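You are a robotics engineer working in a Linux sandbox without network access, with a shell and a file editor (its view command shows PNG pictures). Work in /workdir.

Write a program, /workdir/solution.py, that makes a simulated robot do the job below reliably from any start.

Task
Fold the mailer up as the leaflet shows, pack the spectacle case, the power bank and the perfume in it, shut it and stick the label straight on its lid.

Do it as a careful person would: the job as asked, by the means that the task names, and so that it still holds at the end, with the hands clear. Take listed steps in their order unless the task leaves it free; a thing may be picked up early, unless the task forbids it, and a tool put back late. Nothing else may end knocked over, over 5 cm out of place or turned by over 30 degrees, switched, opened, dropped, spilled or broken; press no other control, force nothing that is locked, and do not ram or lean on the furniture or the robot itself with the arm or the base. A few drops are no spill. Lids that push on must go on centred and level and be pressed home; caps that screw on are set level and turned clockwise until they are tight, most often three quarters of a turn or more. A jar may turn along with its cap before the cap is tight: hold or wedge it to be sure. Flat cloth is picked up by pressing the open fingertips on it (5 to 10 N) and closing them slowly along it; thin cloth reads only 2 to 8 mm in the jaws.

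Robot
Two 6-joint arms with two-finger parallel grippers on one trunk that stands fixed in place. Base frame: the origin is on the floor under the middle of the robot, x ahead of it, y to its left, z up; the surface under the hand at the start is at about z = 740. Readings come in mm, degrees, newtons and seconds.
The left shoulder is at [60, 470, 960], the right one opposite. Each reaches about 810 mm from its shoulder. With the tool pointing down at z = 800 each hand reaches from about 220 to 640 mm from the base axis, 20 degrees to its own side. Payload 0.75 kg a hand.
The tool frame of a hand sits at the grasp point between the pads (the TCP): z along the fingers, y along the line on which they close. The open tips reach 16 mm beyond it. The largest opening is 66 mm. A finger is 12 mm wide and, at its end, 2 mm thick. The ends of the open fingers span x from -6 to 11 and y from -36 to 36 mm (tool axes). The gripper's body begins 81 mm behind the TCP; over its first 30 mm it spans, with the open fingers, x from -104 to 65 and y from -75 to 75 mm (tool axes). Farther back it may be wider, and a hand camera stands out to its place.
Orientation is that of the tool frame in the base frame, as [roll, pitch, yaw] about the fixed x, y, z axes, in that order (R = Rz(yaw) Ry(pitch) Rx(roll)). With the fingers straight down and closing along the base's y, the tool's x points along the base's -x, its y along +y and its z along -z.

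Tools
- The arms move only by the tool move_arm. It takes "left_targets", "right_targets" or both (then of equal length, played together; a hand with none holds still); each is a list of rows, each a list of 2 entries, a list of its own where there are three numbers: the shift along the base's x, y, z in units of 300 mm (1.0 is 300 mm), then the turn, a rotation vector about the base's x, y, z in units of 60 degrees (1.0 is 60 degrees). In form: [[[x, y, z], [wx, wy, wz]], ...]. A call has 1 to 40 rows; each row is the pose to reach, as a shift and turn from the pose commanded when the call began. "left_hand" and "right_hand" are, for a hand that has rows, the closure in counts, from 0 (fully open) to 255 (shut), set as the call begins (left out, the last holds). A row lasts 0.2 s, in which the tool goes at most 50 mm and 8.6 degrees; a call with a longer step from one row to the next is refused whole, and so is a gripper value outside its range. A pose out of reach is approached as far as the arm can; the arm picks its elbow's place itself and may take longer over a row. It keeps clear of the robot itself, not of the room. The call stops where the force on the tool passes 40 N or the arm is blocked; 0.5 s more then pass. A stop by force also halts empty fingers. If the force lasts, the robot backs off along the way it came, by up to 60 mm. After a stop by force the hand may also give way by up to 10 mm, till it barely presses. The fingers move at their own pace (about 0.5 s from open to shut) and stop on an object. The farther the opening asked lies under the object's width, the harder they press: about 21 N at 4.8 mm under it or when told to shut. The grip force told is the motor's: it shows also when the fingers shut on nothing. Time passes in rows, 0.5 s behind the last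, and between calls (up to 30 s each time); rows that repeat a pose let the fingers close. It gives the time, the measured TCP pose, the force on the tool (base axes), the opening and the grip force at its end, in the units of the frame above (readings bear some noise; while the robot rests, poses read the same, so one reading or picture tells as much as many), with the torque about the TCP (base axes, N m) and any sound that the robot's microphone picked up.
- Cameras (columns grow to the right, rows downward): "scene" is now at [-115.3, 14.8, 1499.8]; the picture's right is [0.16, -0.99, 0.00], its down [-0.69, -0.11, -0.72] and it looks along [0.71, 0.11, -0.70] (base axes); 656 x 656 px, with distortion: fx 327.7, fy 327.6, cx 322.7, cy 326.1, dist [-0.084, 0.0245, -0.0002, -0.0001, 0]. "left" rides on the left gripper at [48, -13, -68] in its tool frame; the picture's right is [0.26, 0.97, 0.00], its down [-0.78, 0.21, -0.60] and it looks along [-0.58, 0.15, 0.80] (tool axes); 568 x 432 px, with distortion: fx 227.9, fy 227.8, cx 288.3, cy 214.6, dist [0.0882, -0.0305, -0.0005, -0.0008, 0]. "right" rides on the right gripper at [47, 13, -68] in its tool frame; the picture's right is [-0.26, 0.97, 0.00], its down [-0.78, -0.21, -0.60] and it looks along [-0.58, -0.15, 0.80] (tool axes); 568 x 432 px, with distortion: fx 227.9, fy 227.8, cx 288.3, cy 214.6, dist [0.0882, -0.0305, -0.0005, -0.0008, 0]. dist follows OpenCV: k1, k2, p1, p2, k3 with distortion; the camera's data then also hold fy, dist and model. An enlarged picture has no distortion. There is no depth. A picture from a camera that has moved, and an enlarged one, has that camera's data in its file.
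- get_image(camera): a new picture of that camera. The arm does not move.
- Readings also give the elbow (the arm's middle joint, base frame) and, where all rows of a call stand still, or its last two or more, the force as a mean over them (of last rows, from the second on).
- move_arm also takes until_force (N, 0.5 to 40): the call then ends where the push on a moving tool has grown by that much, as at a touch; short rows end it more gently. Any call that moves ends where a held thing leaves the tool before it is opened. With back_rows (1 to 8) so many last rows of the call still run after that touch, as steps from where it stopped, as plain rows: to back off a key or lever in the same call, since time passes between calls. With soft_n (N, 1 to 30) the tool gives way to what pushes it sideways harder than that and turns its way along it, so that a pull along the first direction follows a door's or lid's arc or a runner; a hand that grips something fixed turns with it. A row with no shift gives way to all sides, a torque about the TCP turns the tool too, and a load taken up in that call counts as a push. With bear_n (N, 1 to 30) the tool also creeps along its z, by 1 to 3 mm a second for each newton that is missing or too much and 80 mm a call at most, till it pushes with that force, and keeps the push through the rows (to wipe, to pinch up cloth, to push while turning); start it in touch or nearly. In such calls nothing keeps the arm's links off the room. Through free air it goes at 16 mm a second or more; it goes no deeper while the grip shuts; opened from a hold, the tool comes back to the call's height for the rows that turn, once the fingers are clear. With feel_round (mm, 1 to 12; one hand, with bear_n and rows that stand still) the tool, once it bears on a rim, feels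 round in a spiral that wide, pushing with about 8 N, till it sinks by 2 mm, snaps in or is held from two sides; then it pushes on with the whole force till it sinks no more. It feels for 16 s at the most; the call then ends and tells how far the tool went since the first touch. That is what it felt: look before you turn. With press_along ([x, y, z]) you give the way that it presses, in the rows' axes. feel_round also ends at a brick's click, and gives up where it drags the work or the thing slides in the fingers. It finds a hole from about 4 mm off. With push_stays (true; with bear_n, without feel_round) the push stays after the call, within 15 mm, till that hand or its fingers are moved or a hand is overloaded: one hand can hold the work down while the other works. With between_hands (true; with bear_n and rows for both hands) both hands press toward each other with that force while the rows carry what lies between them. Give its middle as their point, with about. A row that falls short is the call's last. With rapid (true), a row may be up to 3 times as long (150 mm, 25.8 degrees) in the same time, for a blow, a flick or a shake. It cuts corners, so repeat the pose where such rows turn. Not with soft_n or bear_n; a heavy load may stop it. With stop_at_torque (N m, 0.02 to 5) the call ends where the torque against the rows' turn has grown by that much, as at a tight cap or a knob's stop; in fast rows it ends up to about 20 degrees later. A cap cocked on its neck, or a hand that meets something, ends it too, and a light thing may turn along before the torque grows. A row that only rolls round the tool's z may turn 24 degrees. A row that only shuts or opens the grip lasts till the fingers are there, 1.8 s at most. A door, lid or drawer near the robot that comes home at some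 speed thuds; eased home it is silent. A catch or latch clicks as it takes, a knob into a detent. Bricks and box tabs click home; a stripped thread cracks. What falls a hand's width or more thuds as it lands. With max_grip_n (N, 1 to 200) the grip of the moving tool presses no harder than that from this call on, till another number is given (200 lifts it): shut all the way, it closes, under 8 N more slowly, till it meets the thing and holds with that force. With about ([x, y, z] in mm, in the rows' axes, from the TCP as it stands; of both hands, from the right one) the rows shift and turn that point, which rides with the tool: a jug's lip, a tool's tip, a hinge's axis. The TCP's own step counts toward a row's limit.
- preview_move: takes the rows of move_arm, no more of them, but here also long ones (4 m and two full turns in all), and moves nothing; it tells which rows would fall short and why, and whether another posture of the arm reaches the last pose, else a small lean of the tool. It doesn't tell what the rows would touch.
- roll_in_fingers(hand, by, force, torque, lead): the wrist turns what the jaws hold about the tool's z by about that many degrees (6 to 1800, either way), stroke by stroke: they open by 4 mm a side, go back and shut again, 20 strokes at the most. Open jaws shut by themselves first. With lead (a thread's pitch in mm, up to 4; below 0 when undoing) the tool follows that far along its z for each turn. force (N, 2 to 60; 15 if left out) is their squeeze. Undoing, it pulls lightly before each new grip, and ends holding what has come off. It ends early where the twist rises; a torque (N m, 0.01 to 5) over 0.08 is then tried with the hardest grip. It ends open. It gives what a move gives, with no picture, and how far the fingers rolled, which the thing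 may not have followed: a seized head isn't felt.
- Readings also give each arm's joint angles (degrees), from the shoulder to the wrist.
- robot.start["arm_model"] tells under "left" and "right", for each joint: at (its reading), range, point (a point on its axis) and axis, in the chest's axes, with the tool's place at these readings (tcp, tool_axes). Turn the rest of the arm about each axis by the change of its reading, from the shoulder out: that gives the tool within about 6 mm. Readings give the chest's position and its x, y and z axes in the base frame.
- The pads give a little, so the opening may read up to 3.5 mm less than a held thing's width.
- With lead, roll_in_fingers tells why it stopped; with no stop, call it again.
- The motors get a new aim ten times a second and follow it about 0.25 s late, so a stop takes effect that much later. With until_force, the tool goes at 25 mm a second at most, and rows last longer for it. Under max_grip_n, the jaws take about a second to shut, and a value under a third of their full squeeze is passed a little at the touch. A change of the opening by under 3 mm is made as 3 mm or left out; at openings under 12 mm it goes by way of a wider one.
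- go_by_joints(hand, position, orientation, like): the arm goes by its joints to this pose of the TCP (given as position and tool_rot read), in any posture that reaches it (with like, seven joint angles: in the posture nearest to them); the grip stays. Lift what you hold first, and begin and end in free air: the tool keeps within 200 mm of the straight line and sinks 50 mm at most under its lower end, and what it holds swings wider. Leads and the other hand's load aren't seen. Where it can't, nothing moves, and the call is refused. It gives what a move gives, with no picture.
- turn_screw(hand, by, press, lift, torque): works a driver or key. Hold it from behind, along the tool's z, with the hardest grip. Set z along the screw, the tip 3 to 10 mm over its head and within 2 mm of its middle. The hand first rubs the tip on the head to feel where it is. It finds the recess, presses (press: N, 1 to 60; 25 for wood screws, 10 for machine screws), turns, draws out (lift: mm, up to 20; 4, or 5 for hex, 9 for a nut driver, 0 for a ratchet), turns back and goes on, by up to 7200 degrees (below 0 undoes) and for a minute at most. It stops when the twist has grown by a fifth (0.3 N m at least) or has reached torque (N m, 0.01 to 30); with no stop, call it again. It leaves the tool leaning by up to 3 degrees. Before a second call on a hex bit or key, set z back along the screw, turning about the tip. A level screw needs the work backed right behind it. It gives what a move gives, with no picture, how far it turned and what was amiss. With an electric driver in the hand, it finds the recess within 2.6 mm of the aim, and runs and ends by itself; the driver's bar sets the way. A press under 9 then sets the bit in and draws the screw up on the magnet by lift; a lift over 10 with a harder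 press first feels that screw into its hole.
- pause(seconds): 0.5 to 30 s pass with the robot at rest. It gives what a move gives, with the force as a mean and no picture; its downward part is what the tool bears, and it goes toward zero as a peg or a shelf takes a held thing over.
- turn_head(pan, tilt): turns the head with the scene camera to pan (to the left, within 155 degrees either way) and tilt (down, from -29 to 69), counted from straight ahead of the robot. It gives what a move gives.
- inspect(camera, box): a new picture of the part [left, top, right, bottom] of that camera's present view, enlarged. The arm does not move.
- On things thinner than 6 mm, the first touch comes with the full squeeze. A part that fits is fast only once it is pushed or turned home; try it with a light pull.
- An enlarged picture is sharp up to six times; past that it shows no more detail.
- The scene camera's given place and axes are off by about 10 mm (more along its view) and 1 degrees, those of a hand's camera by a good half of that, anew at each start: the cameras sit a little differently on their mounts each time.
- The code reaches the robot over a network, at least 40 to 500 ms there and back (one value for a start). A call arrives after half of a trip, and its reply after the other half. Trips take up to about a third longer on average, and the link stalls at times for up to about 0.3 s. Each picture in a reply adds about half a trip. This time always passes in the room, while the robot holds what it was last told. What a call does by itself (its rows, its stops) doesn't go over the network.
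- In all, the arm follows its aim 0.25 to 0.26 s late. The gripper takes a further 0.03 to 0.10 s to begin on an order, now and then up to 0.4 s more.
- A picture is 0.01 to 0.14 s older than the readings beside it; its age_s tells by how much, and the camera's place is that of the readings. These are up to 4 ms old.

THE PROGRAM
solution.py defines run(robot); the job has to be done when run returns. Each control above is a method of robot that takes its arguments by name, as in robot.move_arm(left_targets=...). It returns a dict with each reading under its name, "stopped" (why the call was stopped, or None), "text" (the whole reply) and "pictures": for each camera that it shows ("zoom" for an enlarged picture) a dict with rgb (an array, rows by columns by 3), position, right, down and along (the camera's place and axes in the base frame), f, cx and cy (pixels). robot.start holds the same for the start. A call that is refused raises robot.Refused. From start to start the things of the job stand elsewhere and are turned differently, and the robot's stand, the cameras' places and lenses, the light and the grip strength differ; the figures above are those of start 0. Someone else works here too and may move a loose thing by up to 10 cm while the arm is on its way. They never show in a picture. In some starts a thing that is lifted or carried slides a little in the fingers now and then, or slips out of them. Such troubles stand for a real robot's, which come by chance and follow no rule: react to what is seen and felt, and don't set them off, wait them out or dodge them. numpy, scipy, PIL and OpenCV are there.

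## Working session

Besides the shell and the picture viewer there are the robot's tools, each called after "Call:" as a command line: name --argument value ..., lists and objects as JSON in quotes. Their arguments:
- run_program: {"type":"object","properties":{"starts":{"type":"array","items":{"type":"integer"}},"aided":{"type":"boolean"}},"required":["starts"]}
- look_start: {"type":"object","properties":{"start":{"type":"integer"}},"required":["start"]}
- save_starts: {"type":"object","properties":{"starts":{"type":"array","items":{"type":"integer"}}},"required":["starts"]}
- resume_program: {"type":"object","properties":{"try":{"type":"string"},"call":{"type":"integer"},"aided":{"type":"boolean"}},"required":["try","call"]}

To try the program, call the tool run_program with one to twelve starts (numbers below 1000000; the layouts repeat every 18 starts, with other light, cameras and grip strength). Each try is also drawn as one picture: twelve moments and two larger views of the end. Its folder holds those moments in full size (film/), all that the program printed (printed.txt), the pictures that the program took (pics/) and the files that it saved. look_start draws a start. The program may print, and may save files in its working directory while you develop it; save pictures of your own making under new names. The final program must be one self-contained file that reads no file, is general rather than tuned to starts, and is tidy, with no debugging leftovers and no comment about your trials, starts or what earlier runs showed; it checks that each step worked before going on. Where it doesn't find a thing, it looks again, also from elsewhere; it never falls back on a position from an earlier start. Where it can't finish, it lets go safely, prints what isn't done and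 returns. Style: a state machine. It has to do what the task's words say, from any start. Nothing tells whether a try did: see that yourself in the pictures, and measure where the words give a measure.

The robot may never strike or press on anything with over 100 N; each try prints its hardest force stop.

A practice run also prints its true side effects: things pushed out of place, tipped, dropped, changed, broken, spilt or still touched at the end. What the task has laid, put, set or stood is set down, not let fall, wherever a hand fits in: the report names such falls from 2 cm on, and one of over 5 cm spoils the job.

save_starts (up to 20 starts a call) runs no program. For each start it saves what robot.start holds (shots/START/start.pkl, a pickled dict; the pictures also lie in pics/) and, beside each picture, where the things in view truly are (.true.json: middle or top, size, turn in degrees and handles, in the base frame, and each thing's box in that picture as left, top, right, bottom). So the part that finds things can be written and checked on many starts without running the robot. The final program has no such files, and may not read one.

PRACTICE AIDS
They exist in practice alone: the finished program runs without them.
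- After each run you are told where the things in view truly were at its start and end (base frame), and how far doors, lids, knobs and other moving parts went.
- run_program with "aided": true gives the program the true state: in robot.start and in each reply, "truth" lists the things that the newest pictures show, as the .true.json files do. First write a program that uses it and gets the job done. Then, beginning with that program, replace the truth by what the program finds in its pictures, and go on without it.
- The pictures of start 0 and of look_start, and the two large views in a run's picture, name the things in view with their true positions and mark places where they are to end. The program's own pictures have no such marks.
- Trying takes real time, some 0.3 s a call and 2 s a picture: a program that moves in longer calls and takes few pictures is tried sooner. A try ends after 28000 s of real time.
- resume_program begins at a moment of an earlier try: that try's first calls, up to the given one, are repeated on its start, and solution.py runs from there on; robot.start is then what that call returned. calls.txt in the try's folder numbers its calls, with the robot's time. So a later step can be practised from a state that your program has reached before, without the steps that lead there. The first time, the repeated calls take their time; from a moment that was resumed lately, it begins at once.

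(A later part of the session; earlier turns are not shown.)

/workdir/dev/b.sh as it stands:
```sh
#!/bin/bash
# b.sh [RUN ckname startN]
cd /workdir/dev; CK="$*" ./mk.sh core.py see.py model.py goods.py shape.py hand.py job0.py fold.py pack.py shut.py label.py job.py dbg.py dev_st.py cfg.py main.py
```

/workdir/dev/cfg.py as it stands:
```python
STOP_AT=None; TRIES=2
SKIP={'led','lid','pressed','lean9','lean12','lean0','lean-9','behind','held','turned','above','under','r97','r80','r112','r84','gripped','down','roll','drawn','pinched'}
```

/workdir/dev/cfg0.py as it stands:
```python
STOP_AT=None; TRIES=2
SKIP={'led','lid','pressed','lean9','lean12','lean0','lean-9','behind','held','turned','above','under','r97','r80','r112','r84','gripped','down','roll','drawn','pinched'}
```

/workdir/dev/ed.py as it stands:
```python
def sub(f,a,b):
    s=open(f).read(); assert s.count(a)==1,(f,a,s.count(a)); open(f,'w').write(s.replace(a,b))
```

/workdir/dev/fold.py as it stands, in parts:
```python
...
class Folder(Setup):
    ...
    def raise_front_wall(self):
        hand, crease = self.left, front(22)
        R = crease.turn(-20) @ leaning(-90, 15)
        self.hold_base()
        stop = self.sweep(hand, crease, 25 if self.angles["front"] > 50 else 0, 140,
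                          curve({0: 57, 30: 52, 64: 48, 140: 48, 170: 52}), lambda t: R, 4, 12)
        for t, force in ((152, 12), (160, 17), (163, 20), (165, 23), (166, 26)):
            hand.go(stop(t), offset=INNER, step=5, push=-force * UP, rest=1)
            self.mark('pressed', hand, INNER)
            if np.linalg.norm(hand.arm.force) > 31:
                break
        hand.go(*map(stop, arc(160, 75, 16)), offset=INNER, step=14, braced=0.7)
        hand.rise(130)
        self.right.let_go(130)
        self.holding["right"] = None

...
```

```bash
cd /workdir/dev && cat label.py dbg.py dev_st.py mk.sh
```

```text
# ---------------------------------------------------------------- the label

FEEDER_TOP = TABLE + 75.3
LID_TOP = RIM + CARD / 2
STRIP = 100 / 3                 # the label bends across its length, at about each third
LABEL_EDGES = edges_of([[(-33, 0), (-33, 50), (33, 50), (33, 0)]], 0, 3)
LABEL_SPOT = vec(0, -15, LID_TOP)
RAILING = -680                  # how far to the right a hand may go


def paper_steps(view, point):
    """A search for the steps from white paper near a point, with its print wiped out, to anything less blue."""
    size = int(3 * view.focal[0] / np.linalg.norm(point - view.pose[0])) * 2 + 1
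    blue, free = np.sqrt(cv2.morphologyEx(view.smooth[..., 2], cv2.MORPH_CLOSE, np.ones((size, size), np.uint8)) / 255), open_view(view)

    def seek(_, u, n, reach):
        found, height = steps_across(blue, u, n, reach, free)
        return found, height > 0.025

    return seek


def find_label(view):
    """How well a label on its dark feeder agrees with the picture at best (up to 1), and its rough place there."""
    step, half = 3.0, 54
    grid = level_grid((20, -760), (880, 60), FEEDER_TOP, step)
    light = np.clip(view.sample(balanced(view).mean(-1), grid), 0.45, 0.75)
    pale = np.where(view.sample(open_view(view).astype(np.float32), grid) > 0.5, (light - 0.6) / 0.15, 0).astype(np.float32)
    best = 0.0, None
    for angle in range(-180, 180, 4):
        x, y, _ = np.moveaxis(level_grid((-half * step,) * 2, (half * step + 1,) * 2, 0, step) @ Rz(angle), -1, 0)
        label, top = (np.abs(x) < 33) & (np.abs(y) < 50), (np.abs(x - 57) < 51) & (np.abs(y) < 59)
        round_it = (np.abs(x - 90) < 50) & (np.abs(y) < 85) & ~top
        parts = ((label, 0.35), (top & (x > 34), -0.3), (top & ~label & (x < 34), -0.15), (round_it, 0.2))
        score = cv2.matchTemplate(pale, sum(part * weight / part.sum() for part, weight in parts).astype(np.float32), cv2.TM_CCORR)
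        row, column = np.unravel_index(np.argmax(score), score.shape)
        if score[row, column] > best[0]:
            best = score[row, column], Place(*grid[row + half, column + half, :2], angle, FEEDER_TOP)
    return best


class LabelGrip:
    """A pinch of one end of the label. The fingers lie in that end's plane, slanted from the label's short way."""

    def __init__(self, end, slant, side):
        self.end, self.hinge = end, Crease((-22, end * STRIP / 2, 0), (0, end, 0), 0)
        self.tip = self.hinge.point(0, 21.5)
        self.R = axes(Rz(-end * slant)[:, 0], UP * side)

    def pose(self, place, bend, by=(0, 0, 0)):
        """The hand's pose for a label that lies at a place with the pinched end bent up, shifted in the label's axes."""
        return pose_at(place.at(self.hinge.carry(bend, self.tip) + by), place.R @ self.hinge.turn(bend) @ self.R)

    def hanging(self, pose, values):
        """The label's edges in a hand at this pose, by its slip (x, y, turn), its twist and the droop of its free thirds."""
        edges = LABEL_EDGES
        for y, droop in ((-STRIP / 2, 3 + values[5]), (STRIP / 2, 10 + values[4])):
            hinge = Crease((0, self.end * y, 0), (0, -self.end, 0), 0)
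            edges = np.where(self.end * LABEL_EDGES[:1, :, 1:2] < y, hinge.carry(-droop, edges), edges)
        local = Place(*values[:3], 0).at((edges - self.tip) @ Ry(values[3]).T)
        return pose[0] + (TIP + local @ self.R) @ pose[1].T

    def slipped(self, values):
        """Takes note of how the label has slipped between the fingers."""
        back = Rz(-values[2])
        self.tip, self.R = self.tip - back @ vec(values[0], values[1], 0), back @ self.R


class Labeller(Shutter):
    """Peels the label off its feeder with the right hand and sticks it on the lid."""

    def __init__(self, robot):
        super().__init__(robot)
        self.pinch = None

    def seek_label(self):
        for view in self.views("right", vec(400, -350, FEEDER_TOP), 270):
            score, place = find_label(view)
            say('   label', view.hand, round(score, 2), place and place.origin, place and place.angle)
            if score > 0.65:
                return fit_place(view, place, LABEL_EDGES, (8, 5, 3), paper_steps(view, place.origin))[0]
        raise Trouble("the label is not in sight")

    def label_goal(self, grip):
        return Place(*self.box.at(LABEL_SPOT)[:2], self.box.angle + 90 * (1 + grip.end), TABLE + LID_TOP)

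    def plan_peel(self, place):
        """The best pinch of the label, and the angle to which it bends the label's end."""
        arm, best = self.arms["right"], (-np.inf, None)
        for end, slant, side, bend in product((-1, 1), (90, 70, 110, 50), (1, -1), (15, 22, 30, 40, 50)):
            grip = LabelGrip(end, slant, side)
            p, R = grip.pose(place, bend)
            low = p - R[:, 2] * 15 - UP * 10 * np.sin(np.radians(bend)), R
            poses = [low, (p, R), (p + UP * 100, R)] + [grip.pose(self.label_goal(grip), 30, by) for by in (0 * UP, vec(0, end * 60, 100))]
            room = min(arm.room(*pose) for pose in poses)
            score = min(room, 22) - 0.4 * bend - 0.1 * abs(slant - 90) - 20 * (end > 0) + (R[:, 0] @ place.R[:, 0] > 0)
            if room > 5 and min(map(off_platform, poses)) > 5 and (low[0] + HAND_CORNERS @ R.T)[:, 1].min() > RAILING:
                best = max(best, (score, (grip, bend)), key=lambda pair: pair[0])
        if best[1] is None:
            raise Trouble("no pinch reaches the label")
        return best[1]

    def peel_label(self):
        """Closes in on the label by the hand's camera, pinches one end and peels it off toward the other."""
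        rig, place = self.rig, self.seek_label()
        grip, bend = self.plan_peel(place)
        say('   plan', grip.end, bend, grip.R[:, 2], grip.R[:, 1], self.arms['right'].readings_for(*grip.pose(place, bend)))
        p, R = grip.pose(place, bend)
        above = p - R[:, 2] * 25 + UP * 55 + R[:, 0] * (20 if R[:, 0] @ place.R[:, 0] > 0 else -25)
        rig.go("right", *rig.over("right", (above, R), FEEDER_TOP + 110), (above, R), grip=OPEN)
        before = place
        view = rig.look("right")
        place, share = fit_place(view, place, LABEL_EDGES, (16, 10, 5, 3), paper_steps(view, place.origin), vec(20, 20, 8, 5))
        say('   fit', round(share, 2), place.origin - before.origin, place.angle - before.angle)
        if share < 0.4:
            raise Trouble("the label is not where it was")
        normal, gap = grip.hinge.turn(bend) @ UP, 16 + 0.45 * bend

        def under(angle, opening, below=0.0, back=0.0):
            """The pose in which the lower finger carries the label's edge at this angle."""
            edge = grip.hinge.point(angle, STRIP) - grip.hinge.point(bend, STRIP)
            return grip.pose(place, bend, edge + normal * (opening / 2 - below) - grip.hinge.turn(bend) @ grip.R[:, 2] * back)

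        start = under(0, gap, 6, 28)
        rig.go("right", (start[0] + UP * 45, start[1]), start, grip=gap)
        rig.settle("right")
        rig.go("right", under(0, gap, 6), step=8)
        rig.settle("right")
        self.mark('round', self.right)
        rig.go("right", *[under(angle, gap) for angle in arc(0, bend, 10)], step=5)
        self.mark('bent', self.right)
        rig.go("right", under(bend, 12), grip=12)
        rig.go("right", under(bend, -3), grip=SHUT, rest=3)
        self.mark('pinched', self.right)
        for inward, up in ((1, 6), (4, 14), (7, 22), (10, 32)):
            rig.go("right", grip.pose(place, bend, (0, -grip.end * inward, up)), step=4)
            self.mark('peel', self.right)
            if np.linalg.norm(self.right.arm.force) > 17:
                raise Trouble("the label does not come off")
        self.pinch, self.taken["right"] = grip, grip.pose(place, bend)
        rig.shift("right", UP * 80, step=20)
        self.mark('peeled', self.right)

    def aim_label(self):
        """Holds the label over its place and measures how it sits in the fingers. Gives its twist and its droops."""
        rig, grip, goal = self.rig, self.pinch, self.label_goal(self.pinch)
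        for _ in range(3):
            pose = grip.pose(goal, 30, (0, -grip.end * 15, 68))
            rig.go("right", *rig.over("right", pose, self.right.arm.aim[0][2]), pose, step=25, rest=3)
            view, held = rig.look("scene", goal.at(0, 0, 40), 130), self.right.arm.pose()
            values, _, agree = fit_outline(view, lambda v: view.project(grip.hanging(held, v)), vec(1, 1, 1.5, 2, 2, 1),
                                           (24, 14, 8, 4, 3), paper_steps(view, held[0]))
            say('   hang', values, round(agree.mean(), 2))
            if agree.mean() < 0.4:
                raise Trouble("the label is not in the hand")
            grip.slipped(values)
            if abs(values[2]) < 1.5:
                return values[3], (10 + values[4], 3 + values[5])
        raise Trouble("the label does not hold still in the fingers")

    def lay_label(self, twist, droops):
        """Sets the label's far end on the lid and lays the rest down; the left hand holds it while the right lets go.
        The hand makes up for the turn that a twisted label takes as it comes to lie flat."""
        rig, grip = self.rig, self.pinch
        goal = self.label_goal(grip).changed((0, 0, grip.end * np.clip(twist, -10, 10) / 3))
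        slopes = np.radians(30 + np.cumsum(droops))

        def laid(share, up=0.0):
            return grip.pose(goal, 30, (0, -grip.end * STRIP * (1 - np.cos(share * slopes)).sum(), STRIP * np.sin(share * slopes).sum() + up))

        rig.go("right", laid(1, 8), step=10)
        rig.settle("right")
        self.mark('hover', self.right)
        for share in (1, 0.7, 0.4, 0.2, 0.04):
            rig.go("right", laid(share), step=5)
            self.mark(f'lay{share}', self.right)
        R = leaning(-90, 25, 180)
        for y in (18, -10):
            self.left.hold(0, y, R, z=LID_TOP + 1, force=8)
            self.mark('held', self.left)
            if y > 0:
                self.left.let_go(LID_TOP + 30)
        p, S = grip.pose(goal, 30, grip.hinge.turn(30) @ UP * 4)
        rig.go("right", (p, S), grip=14, rest=2)
        del self.taken["right"]
        self.mark('open', self.right)
        for out in (6, 14, 40):
            rig.go("right", (p + goal.way(0, grip.end * out, 0), S), step=5)
            self.mark('out', self.right)
        rig.go("right", (p + goal.way(0, grip.end * 60, 100), S))
        self.left.let_go(LID_TOP + 30)
        self.park("right")
        self.mark('laid', self.left)

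    def press_label(self):
        """Dabs the label on, from the end that sticks already to the other."""
        R = leaning(-90, 25, 180)
        for y, x in product((40, 20, 0, -20, -40), (0, -24, 24)):
            point = LABEL_SPOT + vec(x, y, 0)
            self.left.go((point + UP * 12, R), (point + UP * 4, R), (point, R), (point, R), (point, R), (point + UP * 8, R),
                         push=np.outer((0, 0, -2, -9, -9, 0), UP), step=12)
        self.left.let_go(LID_TOP + 90)
        self.mark('pressed', self.left)

    def check_label(self):
        """Checks by sight that the label lies straight at its place on the shut lid."""
        self.covers["label"] = LABEL_SPOT + CORNERS * [90, 125, 0]
        view, goal = self.see().view, self.label_goal(self.pinch)
        place, share = fit_place(view, goal, LABEL_EDGES, (24, 12, 7), paper_steps(view, goal.origin))
        say('   label at', self.box.local(place.origin), place.angle - goal.angle, round(share, 2))
        require(share > 0.5 and place.near(goal, 20, 5), "the label does not lie straight on the lid")


# ---- development only
import pickle, base64, zlib, time
np.set_printoptions(precision=1,suppress=True,linewidth=200)
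_out=open('out.txt','w'); LOG=[]; TRUTH={}; CALLS=[0]; NOW=[0]; JOB=[None]; RESUME=None
def say(*a): print(*[round(float(x),1) if isinstance(x,(float,np.floating)) else x for x in a],file=_out,flush=True)
def note(r):
    NOW[0]=r.get('t',NOW[0])
    for x in (r.get('truth') or []): TRUTH[x['name']]=dict(x,t=NOW[0])
class Spy:
    def __init__(s,robot): s._r=robot; s.start=robot.start; s.Refused=robot.Refused
    def __getattr__(s,name):
        f=getattr(s._r,name)
        def g(**k):
            CALLS[0]+=1
            r=f(**k); note(r)
            if r.get('stopped') and 'as much as was asked' not in r['stopped']: say('   STOP',CALLS[0],r['stopped'][:160])
            if name=='move_arm':
                for line in r['text'].split('\n'):
                    if any(w in line for w in ('sound','click','short','thud','left the tool','itself')): say('   TEXT',CALLS[0],line[:200])
            return r
        return g
_look=Rig.look
def _logged(rig,camera,at=None,half=None,name=None):
    v=_look(rig,camera,at,half); j=JOB[0]
    LOG.append(dict(name=name or getattr(j,'state',''),cam=camera,call=CALLS[0],pic=dict(rgb=v.rgb,f=v.focal[0],fy=v.focal[1],cx=v.centre[0],cy=v.centre[1],dist=v.dist,position=v.pose[0],right=v.pose[1][:,0],down=v.pose[1][:,1],along=v.pose[1][:,2]),
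       told=v.told,mount=getattr(v,'mount',None),truth=dict(TRUTH),now=NOW[0],q={h:a.q for h,a in rig.arms.items()},pose={h:a.pose() for h,a in rig.arms.items()},gap={h:a.gap for h,a in rig.arms.items()},errors={h:a.errors.copy() for h,a in rig.arms.items()},
       box=None if j is None or j.box is None else (*j.box.origin[:2],j.box.angle)))
    return v
Rig.look=_logged
def snap(name,X=0,Y=0,Z=40,half=190):
    j=JOB[0]; return j.rig.look('scene',j.box.at(X,Y,Z),half,name=str(name))
def save(): pickle.dump(LOG,open('log.pkl','wb'))
def angles(only=None):
    ab=lambda n:''.join(w[0] for w in n.split()[1:])+('' if n!='mailer lid' else 'id')
    return ' '.join(f"{ab(n)}={t['now']:.0f}{'' if t['t']==NOW[0] else '?'}" for n,t in sorted(TRUTH.items()) if 'now' in t and (ab(n) in only.split() if only else abs(t['now'])>0.6))
def true_mailer():
    m=TRUTH['mailer']; return vec(m['centre'][0],m['centre'][1],m['yaw']+90)
def plain(x):
    if isinstance(x,View): return ('View',dict(x.__dict__,rgb=np.zeros(x.rgb.shape,np.uint8),light=None,brown=None,smooth=None))
    if type(x).__module__==Place.__module__ and hasattr(x,'__dict__'): return (type(x).__name__,{k:plain(v) for k,v in x.__dict__.items() if k not in('robot','reply')})
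    if isinstance(x,dict): return {k:plain(v) for k,v in x.items()}
    if isinstance(x,list): return [plain(v) for v in x]
    return x
def unplain(x):
    if isinstance(x,tuple) and len(x)==2 and isinstance(x[0],str) and isinstance(x[1],dict):
        o=object.__new__(globals()[x[0]]); o.__dict__.update({k:unplain(v) for k,v in x[1].items()}); return o
    if isinstance(x,dict): return {k:unplain(v) for k,v in x.items()}
    if isinstance(x,list): return [unplain(v) for v in x]
    return x
def checkpoint(name):
    j=JOB[0]; j.rig.take(j.robot.pause(seconds=0.5))
    d=plain({k:v for k,v in j.__dict__.items() if k not in('robot','arms','left','right','hands')})
    open(f'ck_{name}.txt','w').write(f"{CALLS[0]} "+base64.b64encode(zlib.compress(pickle.dumps((d,TRUTH)))).decode()); say('## checkpoint',name,CALLS[0],NOW[0])
def restore(j):
    if not RESUME: return False
    n,b=RESUME.split(); CALLS[0]=int(n); d,T=pickle.loads(zlib.decompress(base64.b64decode(b))); TRUTH.update(T); d=unplain(d)
    rig=d.pop('rig')
    for h in HANDS: j.arms[h].__dict__.update(rig.arms[h].__dict__)
    j.rig.__dict__.update({k:v for k,v in rig.__dict__.items() if k!='arms'}); j.__dict__.update(d)
    return True
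def guarded(f):
    def run(robot):
        note(robot.start); t=time.time()
        try: f(Spy(robot))
        except Trouble as e: say('TROUBLE',e)
        except Exception:
            import traceback; say(traceback.format_exc()); print('EXC',traceback.format_exc()[-300:])
        save(); say('real',round(time.time()-t),'robot',NOW[0],'calls',CALLS[0])
    return run
def st(tag,h,off=TIP,names=None,at=(20,0,50,230)):
    j=JOB[0]; snap(tag,*at); say(tag,h.name[0],h.where(off),'F',h.mirror*(j.box.R.T@h.arm.force),'g',h.arm.gap,angles(names),true_mailer(),'t',TRUTH['mailer']['tilt'])
def cam(tag,h,off=TIP,box=(150,60,450,290),names=None):
    j=JOB[0]; r=j.robot.inspect(camera=h.name,box=list(box)); LOG.append(dict(name=str(tag),pic=r['pictures']['zoom']))
def true_place():
    T=TRUTH; m=T['mailer']; c=np.array(m['centre'][:2]); a=m['yaw']+90; d=[]
    for n,(X,Y) in {'mailer left outer wall':(0,98),'mailer right outer wall':(0,-98),'mailer front wall':(-59,0),'mailer back wall':(59,0)}.items():
        if n in T and T[n]['t']==m['t']: p=np.array(T[n]['pivot'][:2])-c; d.append(wrap(np.degrees(np.arctan2(p[1],p[0])-np.arctan2(Y,X))-a))
    return vec(*c,a+np.clip(np.mean(d),-.5,.5) if d else a)
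def truth_box(j):
    snap('truth',20,0,40,260); t=true_place()
    if not hasattr(j,'bias'): j.bias=vec(*j.box.origin[:2],j.box.angle)-t
    j.box=Place(*(t+j.bias)); say('box',t+j.bias,angles())
def now(name,default=0): return TRUTH['mailer '+name]['now']
SKIP=set()
def _mark(j,tag,h,off=TIP,**k):
    if tag not in SKIP or k: st(tag,h,off)
    for n,t in TRUTH.items():
        ab=''.join(w[0] for w in n.split()[1:])+('' if n!='mailer lid' else 'id')
        if ab in k and t['t']==NOW[0] and abs(t['now']-k[ab])>28: raise Trouble(f'{n} is {t["now"]}')
Folder.mark=_mark
#!/bin/bash
# mk.sh files... ; CK="RUN name" embeds a checkpoint
cd /workdir/dev; cat "$@" > ../solution.py
if [ -n "$CK" ]; then set -- $CK; f=$(ls -d /workdir/runs/$1_${3:-*}/ck_$2.txt | head -1); echo "RESUME='$(cat $f)'" >> ../solution.py; echo "resume $(basename $(dirname $f)) call $(cut -d' ' -f1 $f)"; fi
python3 -m py_compile ../solution.py
```

```bash
cd /workdir/dev && for s in 0 3 7 8 10 11 16 17; do echo "== $s"; grep -E "pressed|STOP" ../runs/081_start$s/out.txt | head -12 | cut -c1-150; done
```

```text
== 0
   pressed l [-19.7  19.6  30.7] F [-3.4  3.1 19. ] g 64.8
   pressed l [-16.1  19.6  24.9] F [-1.6  1.9 22.5] g 64.4
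   pressed l [-14.1  19.5  20.4] F [-1.8  0.8 23.2] g 64.2
   pressed l [-13.8  19.5  19.6] F [-0.5  0.1 27.9] g 64.2
   pressed l [-14.3  19.5  19.4] F [ 0.4 -1.5 30.3] g 63.4
   pressed tip [407.2 -33.5 877.3] F [ 0.9 -0.6 -1.7] g 0.0 lab [387.  -2. 804.] -90.0 2
== 3
   pressed l [-19.6  20.6  29.9] F [-5.3  7.6 24.1] g 64.8
   pressed l [-15.   20.5  21.1] F [-4.   4.4 21.7] g 64.4
   pressed l [-14.8  20.6  20.4] F [-6.8  8.  28.9] g 64.6
   pressed l [-14.8  20.6  20.1] F [-4.6  6.3 33.9] g 64.2
   STOP 390 stopped in row 6 (left hand): the held thing left the tool; the commanded pose is now the measured one
== 7
   pressed l [-22.8  20.5  30.5] F [-6.5  9.5 21.2] g 65.5
   pressed l [-18.8  20.6  21.9] F [-6.6  5.6 24.3] g 65.3
   pressed l [-18.7  20.5  21.6] F [-6.5  7.8 27.4] g 65.3
   STOP 216 stopped in row 2 (left hand): the force on the tool passed its limit at 44 N (the readings are from after the stop); the commanded pose is
   pressed l [-17.6  27.4  23.2] F [-3.7  6.2 16.6] g 65.5
   pressed l [-16.7  26.8  22.2] F [-11.4  13.4  30.8] g 66.1
   pressed tip [410.3 -34.4 876.9] F [ 0.2 -1.8 -2.3] g 0.0 lab [396.  -6. 804.] 91.0 2
== 8
   pressed l [-18.6  24.7  28.2] F [-6.6  8.3 21.9] g 65.3
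   pressed l [-14.2  24.5  19.6] F [-6.2  7.4 21.9] g 65.0
   pressed l [-14.   24.5  18.9] F [-7.9  8.2 28.9] g 65.0
   pressed tip [406.  -34.6 878.3] F [ 0.  -0.7 -2. ] g 0.0 lab [378.   0. 804.] -92.0 2
== 10
   pressed l [-20.1  24.1  27.8] F [-7.6 10.7 23.3] g 65.6
   pressed l [-15.9  24.3  19.2] F [-7.2  8.9 25.4] g 65.6
   pressed l [-15.6  24.3  18.9] F [-10.6  12.7  31.1] g 65.6
   pressed tip [402.6 -36.7 878.3] F [ 0.4 -0.7 -2.2] g 0.0 lab [368.  -5. 804.] -90.0 2
== 11
   pressed l [-20.1  22.1  29.1] F [-6.3  9.3 22.6] g 65.2
   pressed l [-16.1  21.9  20.3] F [-3.8  4.4 23.4] g 64.4
   pressed l [-15.6  21.8  19.9] F [-5.   5.8 28. ] g 64.8
   pressed l [-15.1  21.9  19.4] F [-7.   7.7 37.2] g 64.8
   pressed tip [410.4 -32.5 877.5] F [ 0.6 -0.4 -2.6] g 0.0 lab [385.  -1. 804.] -91.0 2
== 16
   pressed l [-19.4  23.8  29.1] F [-5.   7.  21.2] g 65.4
   pressed l [-14.8  23.9  19.6] F [-1.3  3.2 20.4] g 65.0
   pressed l [-14.4  23.7  19.2] F [-6.8  6.3 26. ] g 65.2
   pressed l [-14.2  23.7  18.8] F [-6.6  6.  33.7] g 65.1
   STOP 460 stopped in row 2 (right hand): the force on the tool passed its limit at 44 N (the readings are from after the stop); the commanded pose i
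== 17
   pressed l [-22.6  20.   29.2] F [-4.9  6.4 21.4] g 65.5
   pressed l [-18.7  19.9  21.1] F [-4.1  2.7 21.5] g 65.0
   pressed l [-17.9  19.8  19.9] F [-4.4  5.7 27.7] g 65.2
   pressed l [-17.7  19.6  19.4] F [-6.9  7.  36.1] g 65.5
   pressed tip [408.4 -33.4 877.6] F [ 1.4 -0.6 -2.1] g 0.0 lab [388.   1. 804.] -93.0 2
```

```bash
cd /workdir/dev && python3 - <<'E'
from ed import sub
sub('fold.py','np.linalg.norm(hand.arm.force) > 31','np.linalg.norm(hand.arm.force) > 27')
E
cp cfg0.py cfg.py; ./b.sh; python3 d4.py | tail -3
```

```text
   miss [0. 0. 0.] [ 0.  0. -0.]
## peel the label
rows 1774 calls 269
```

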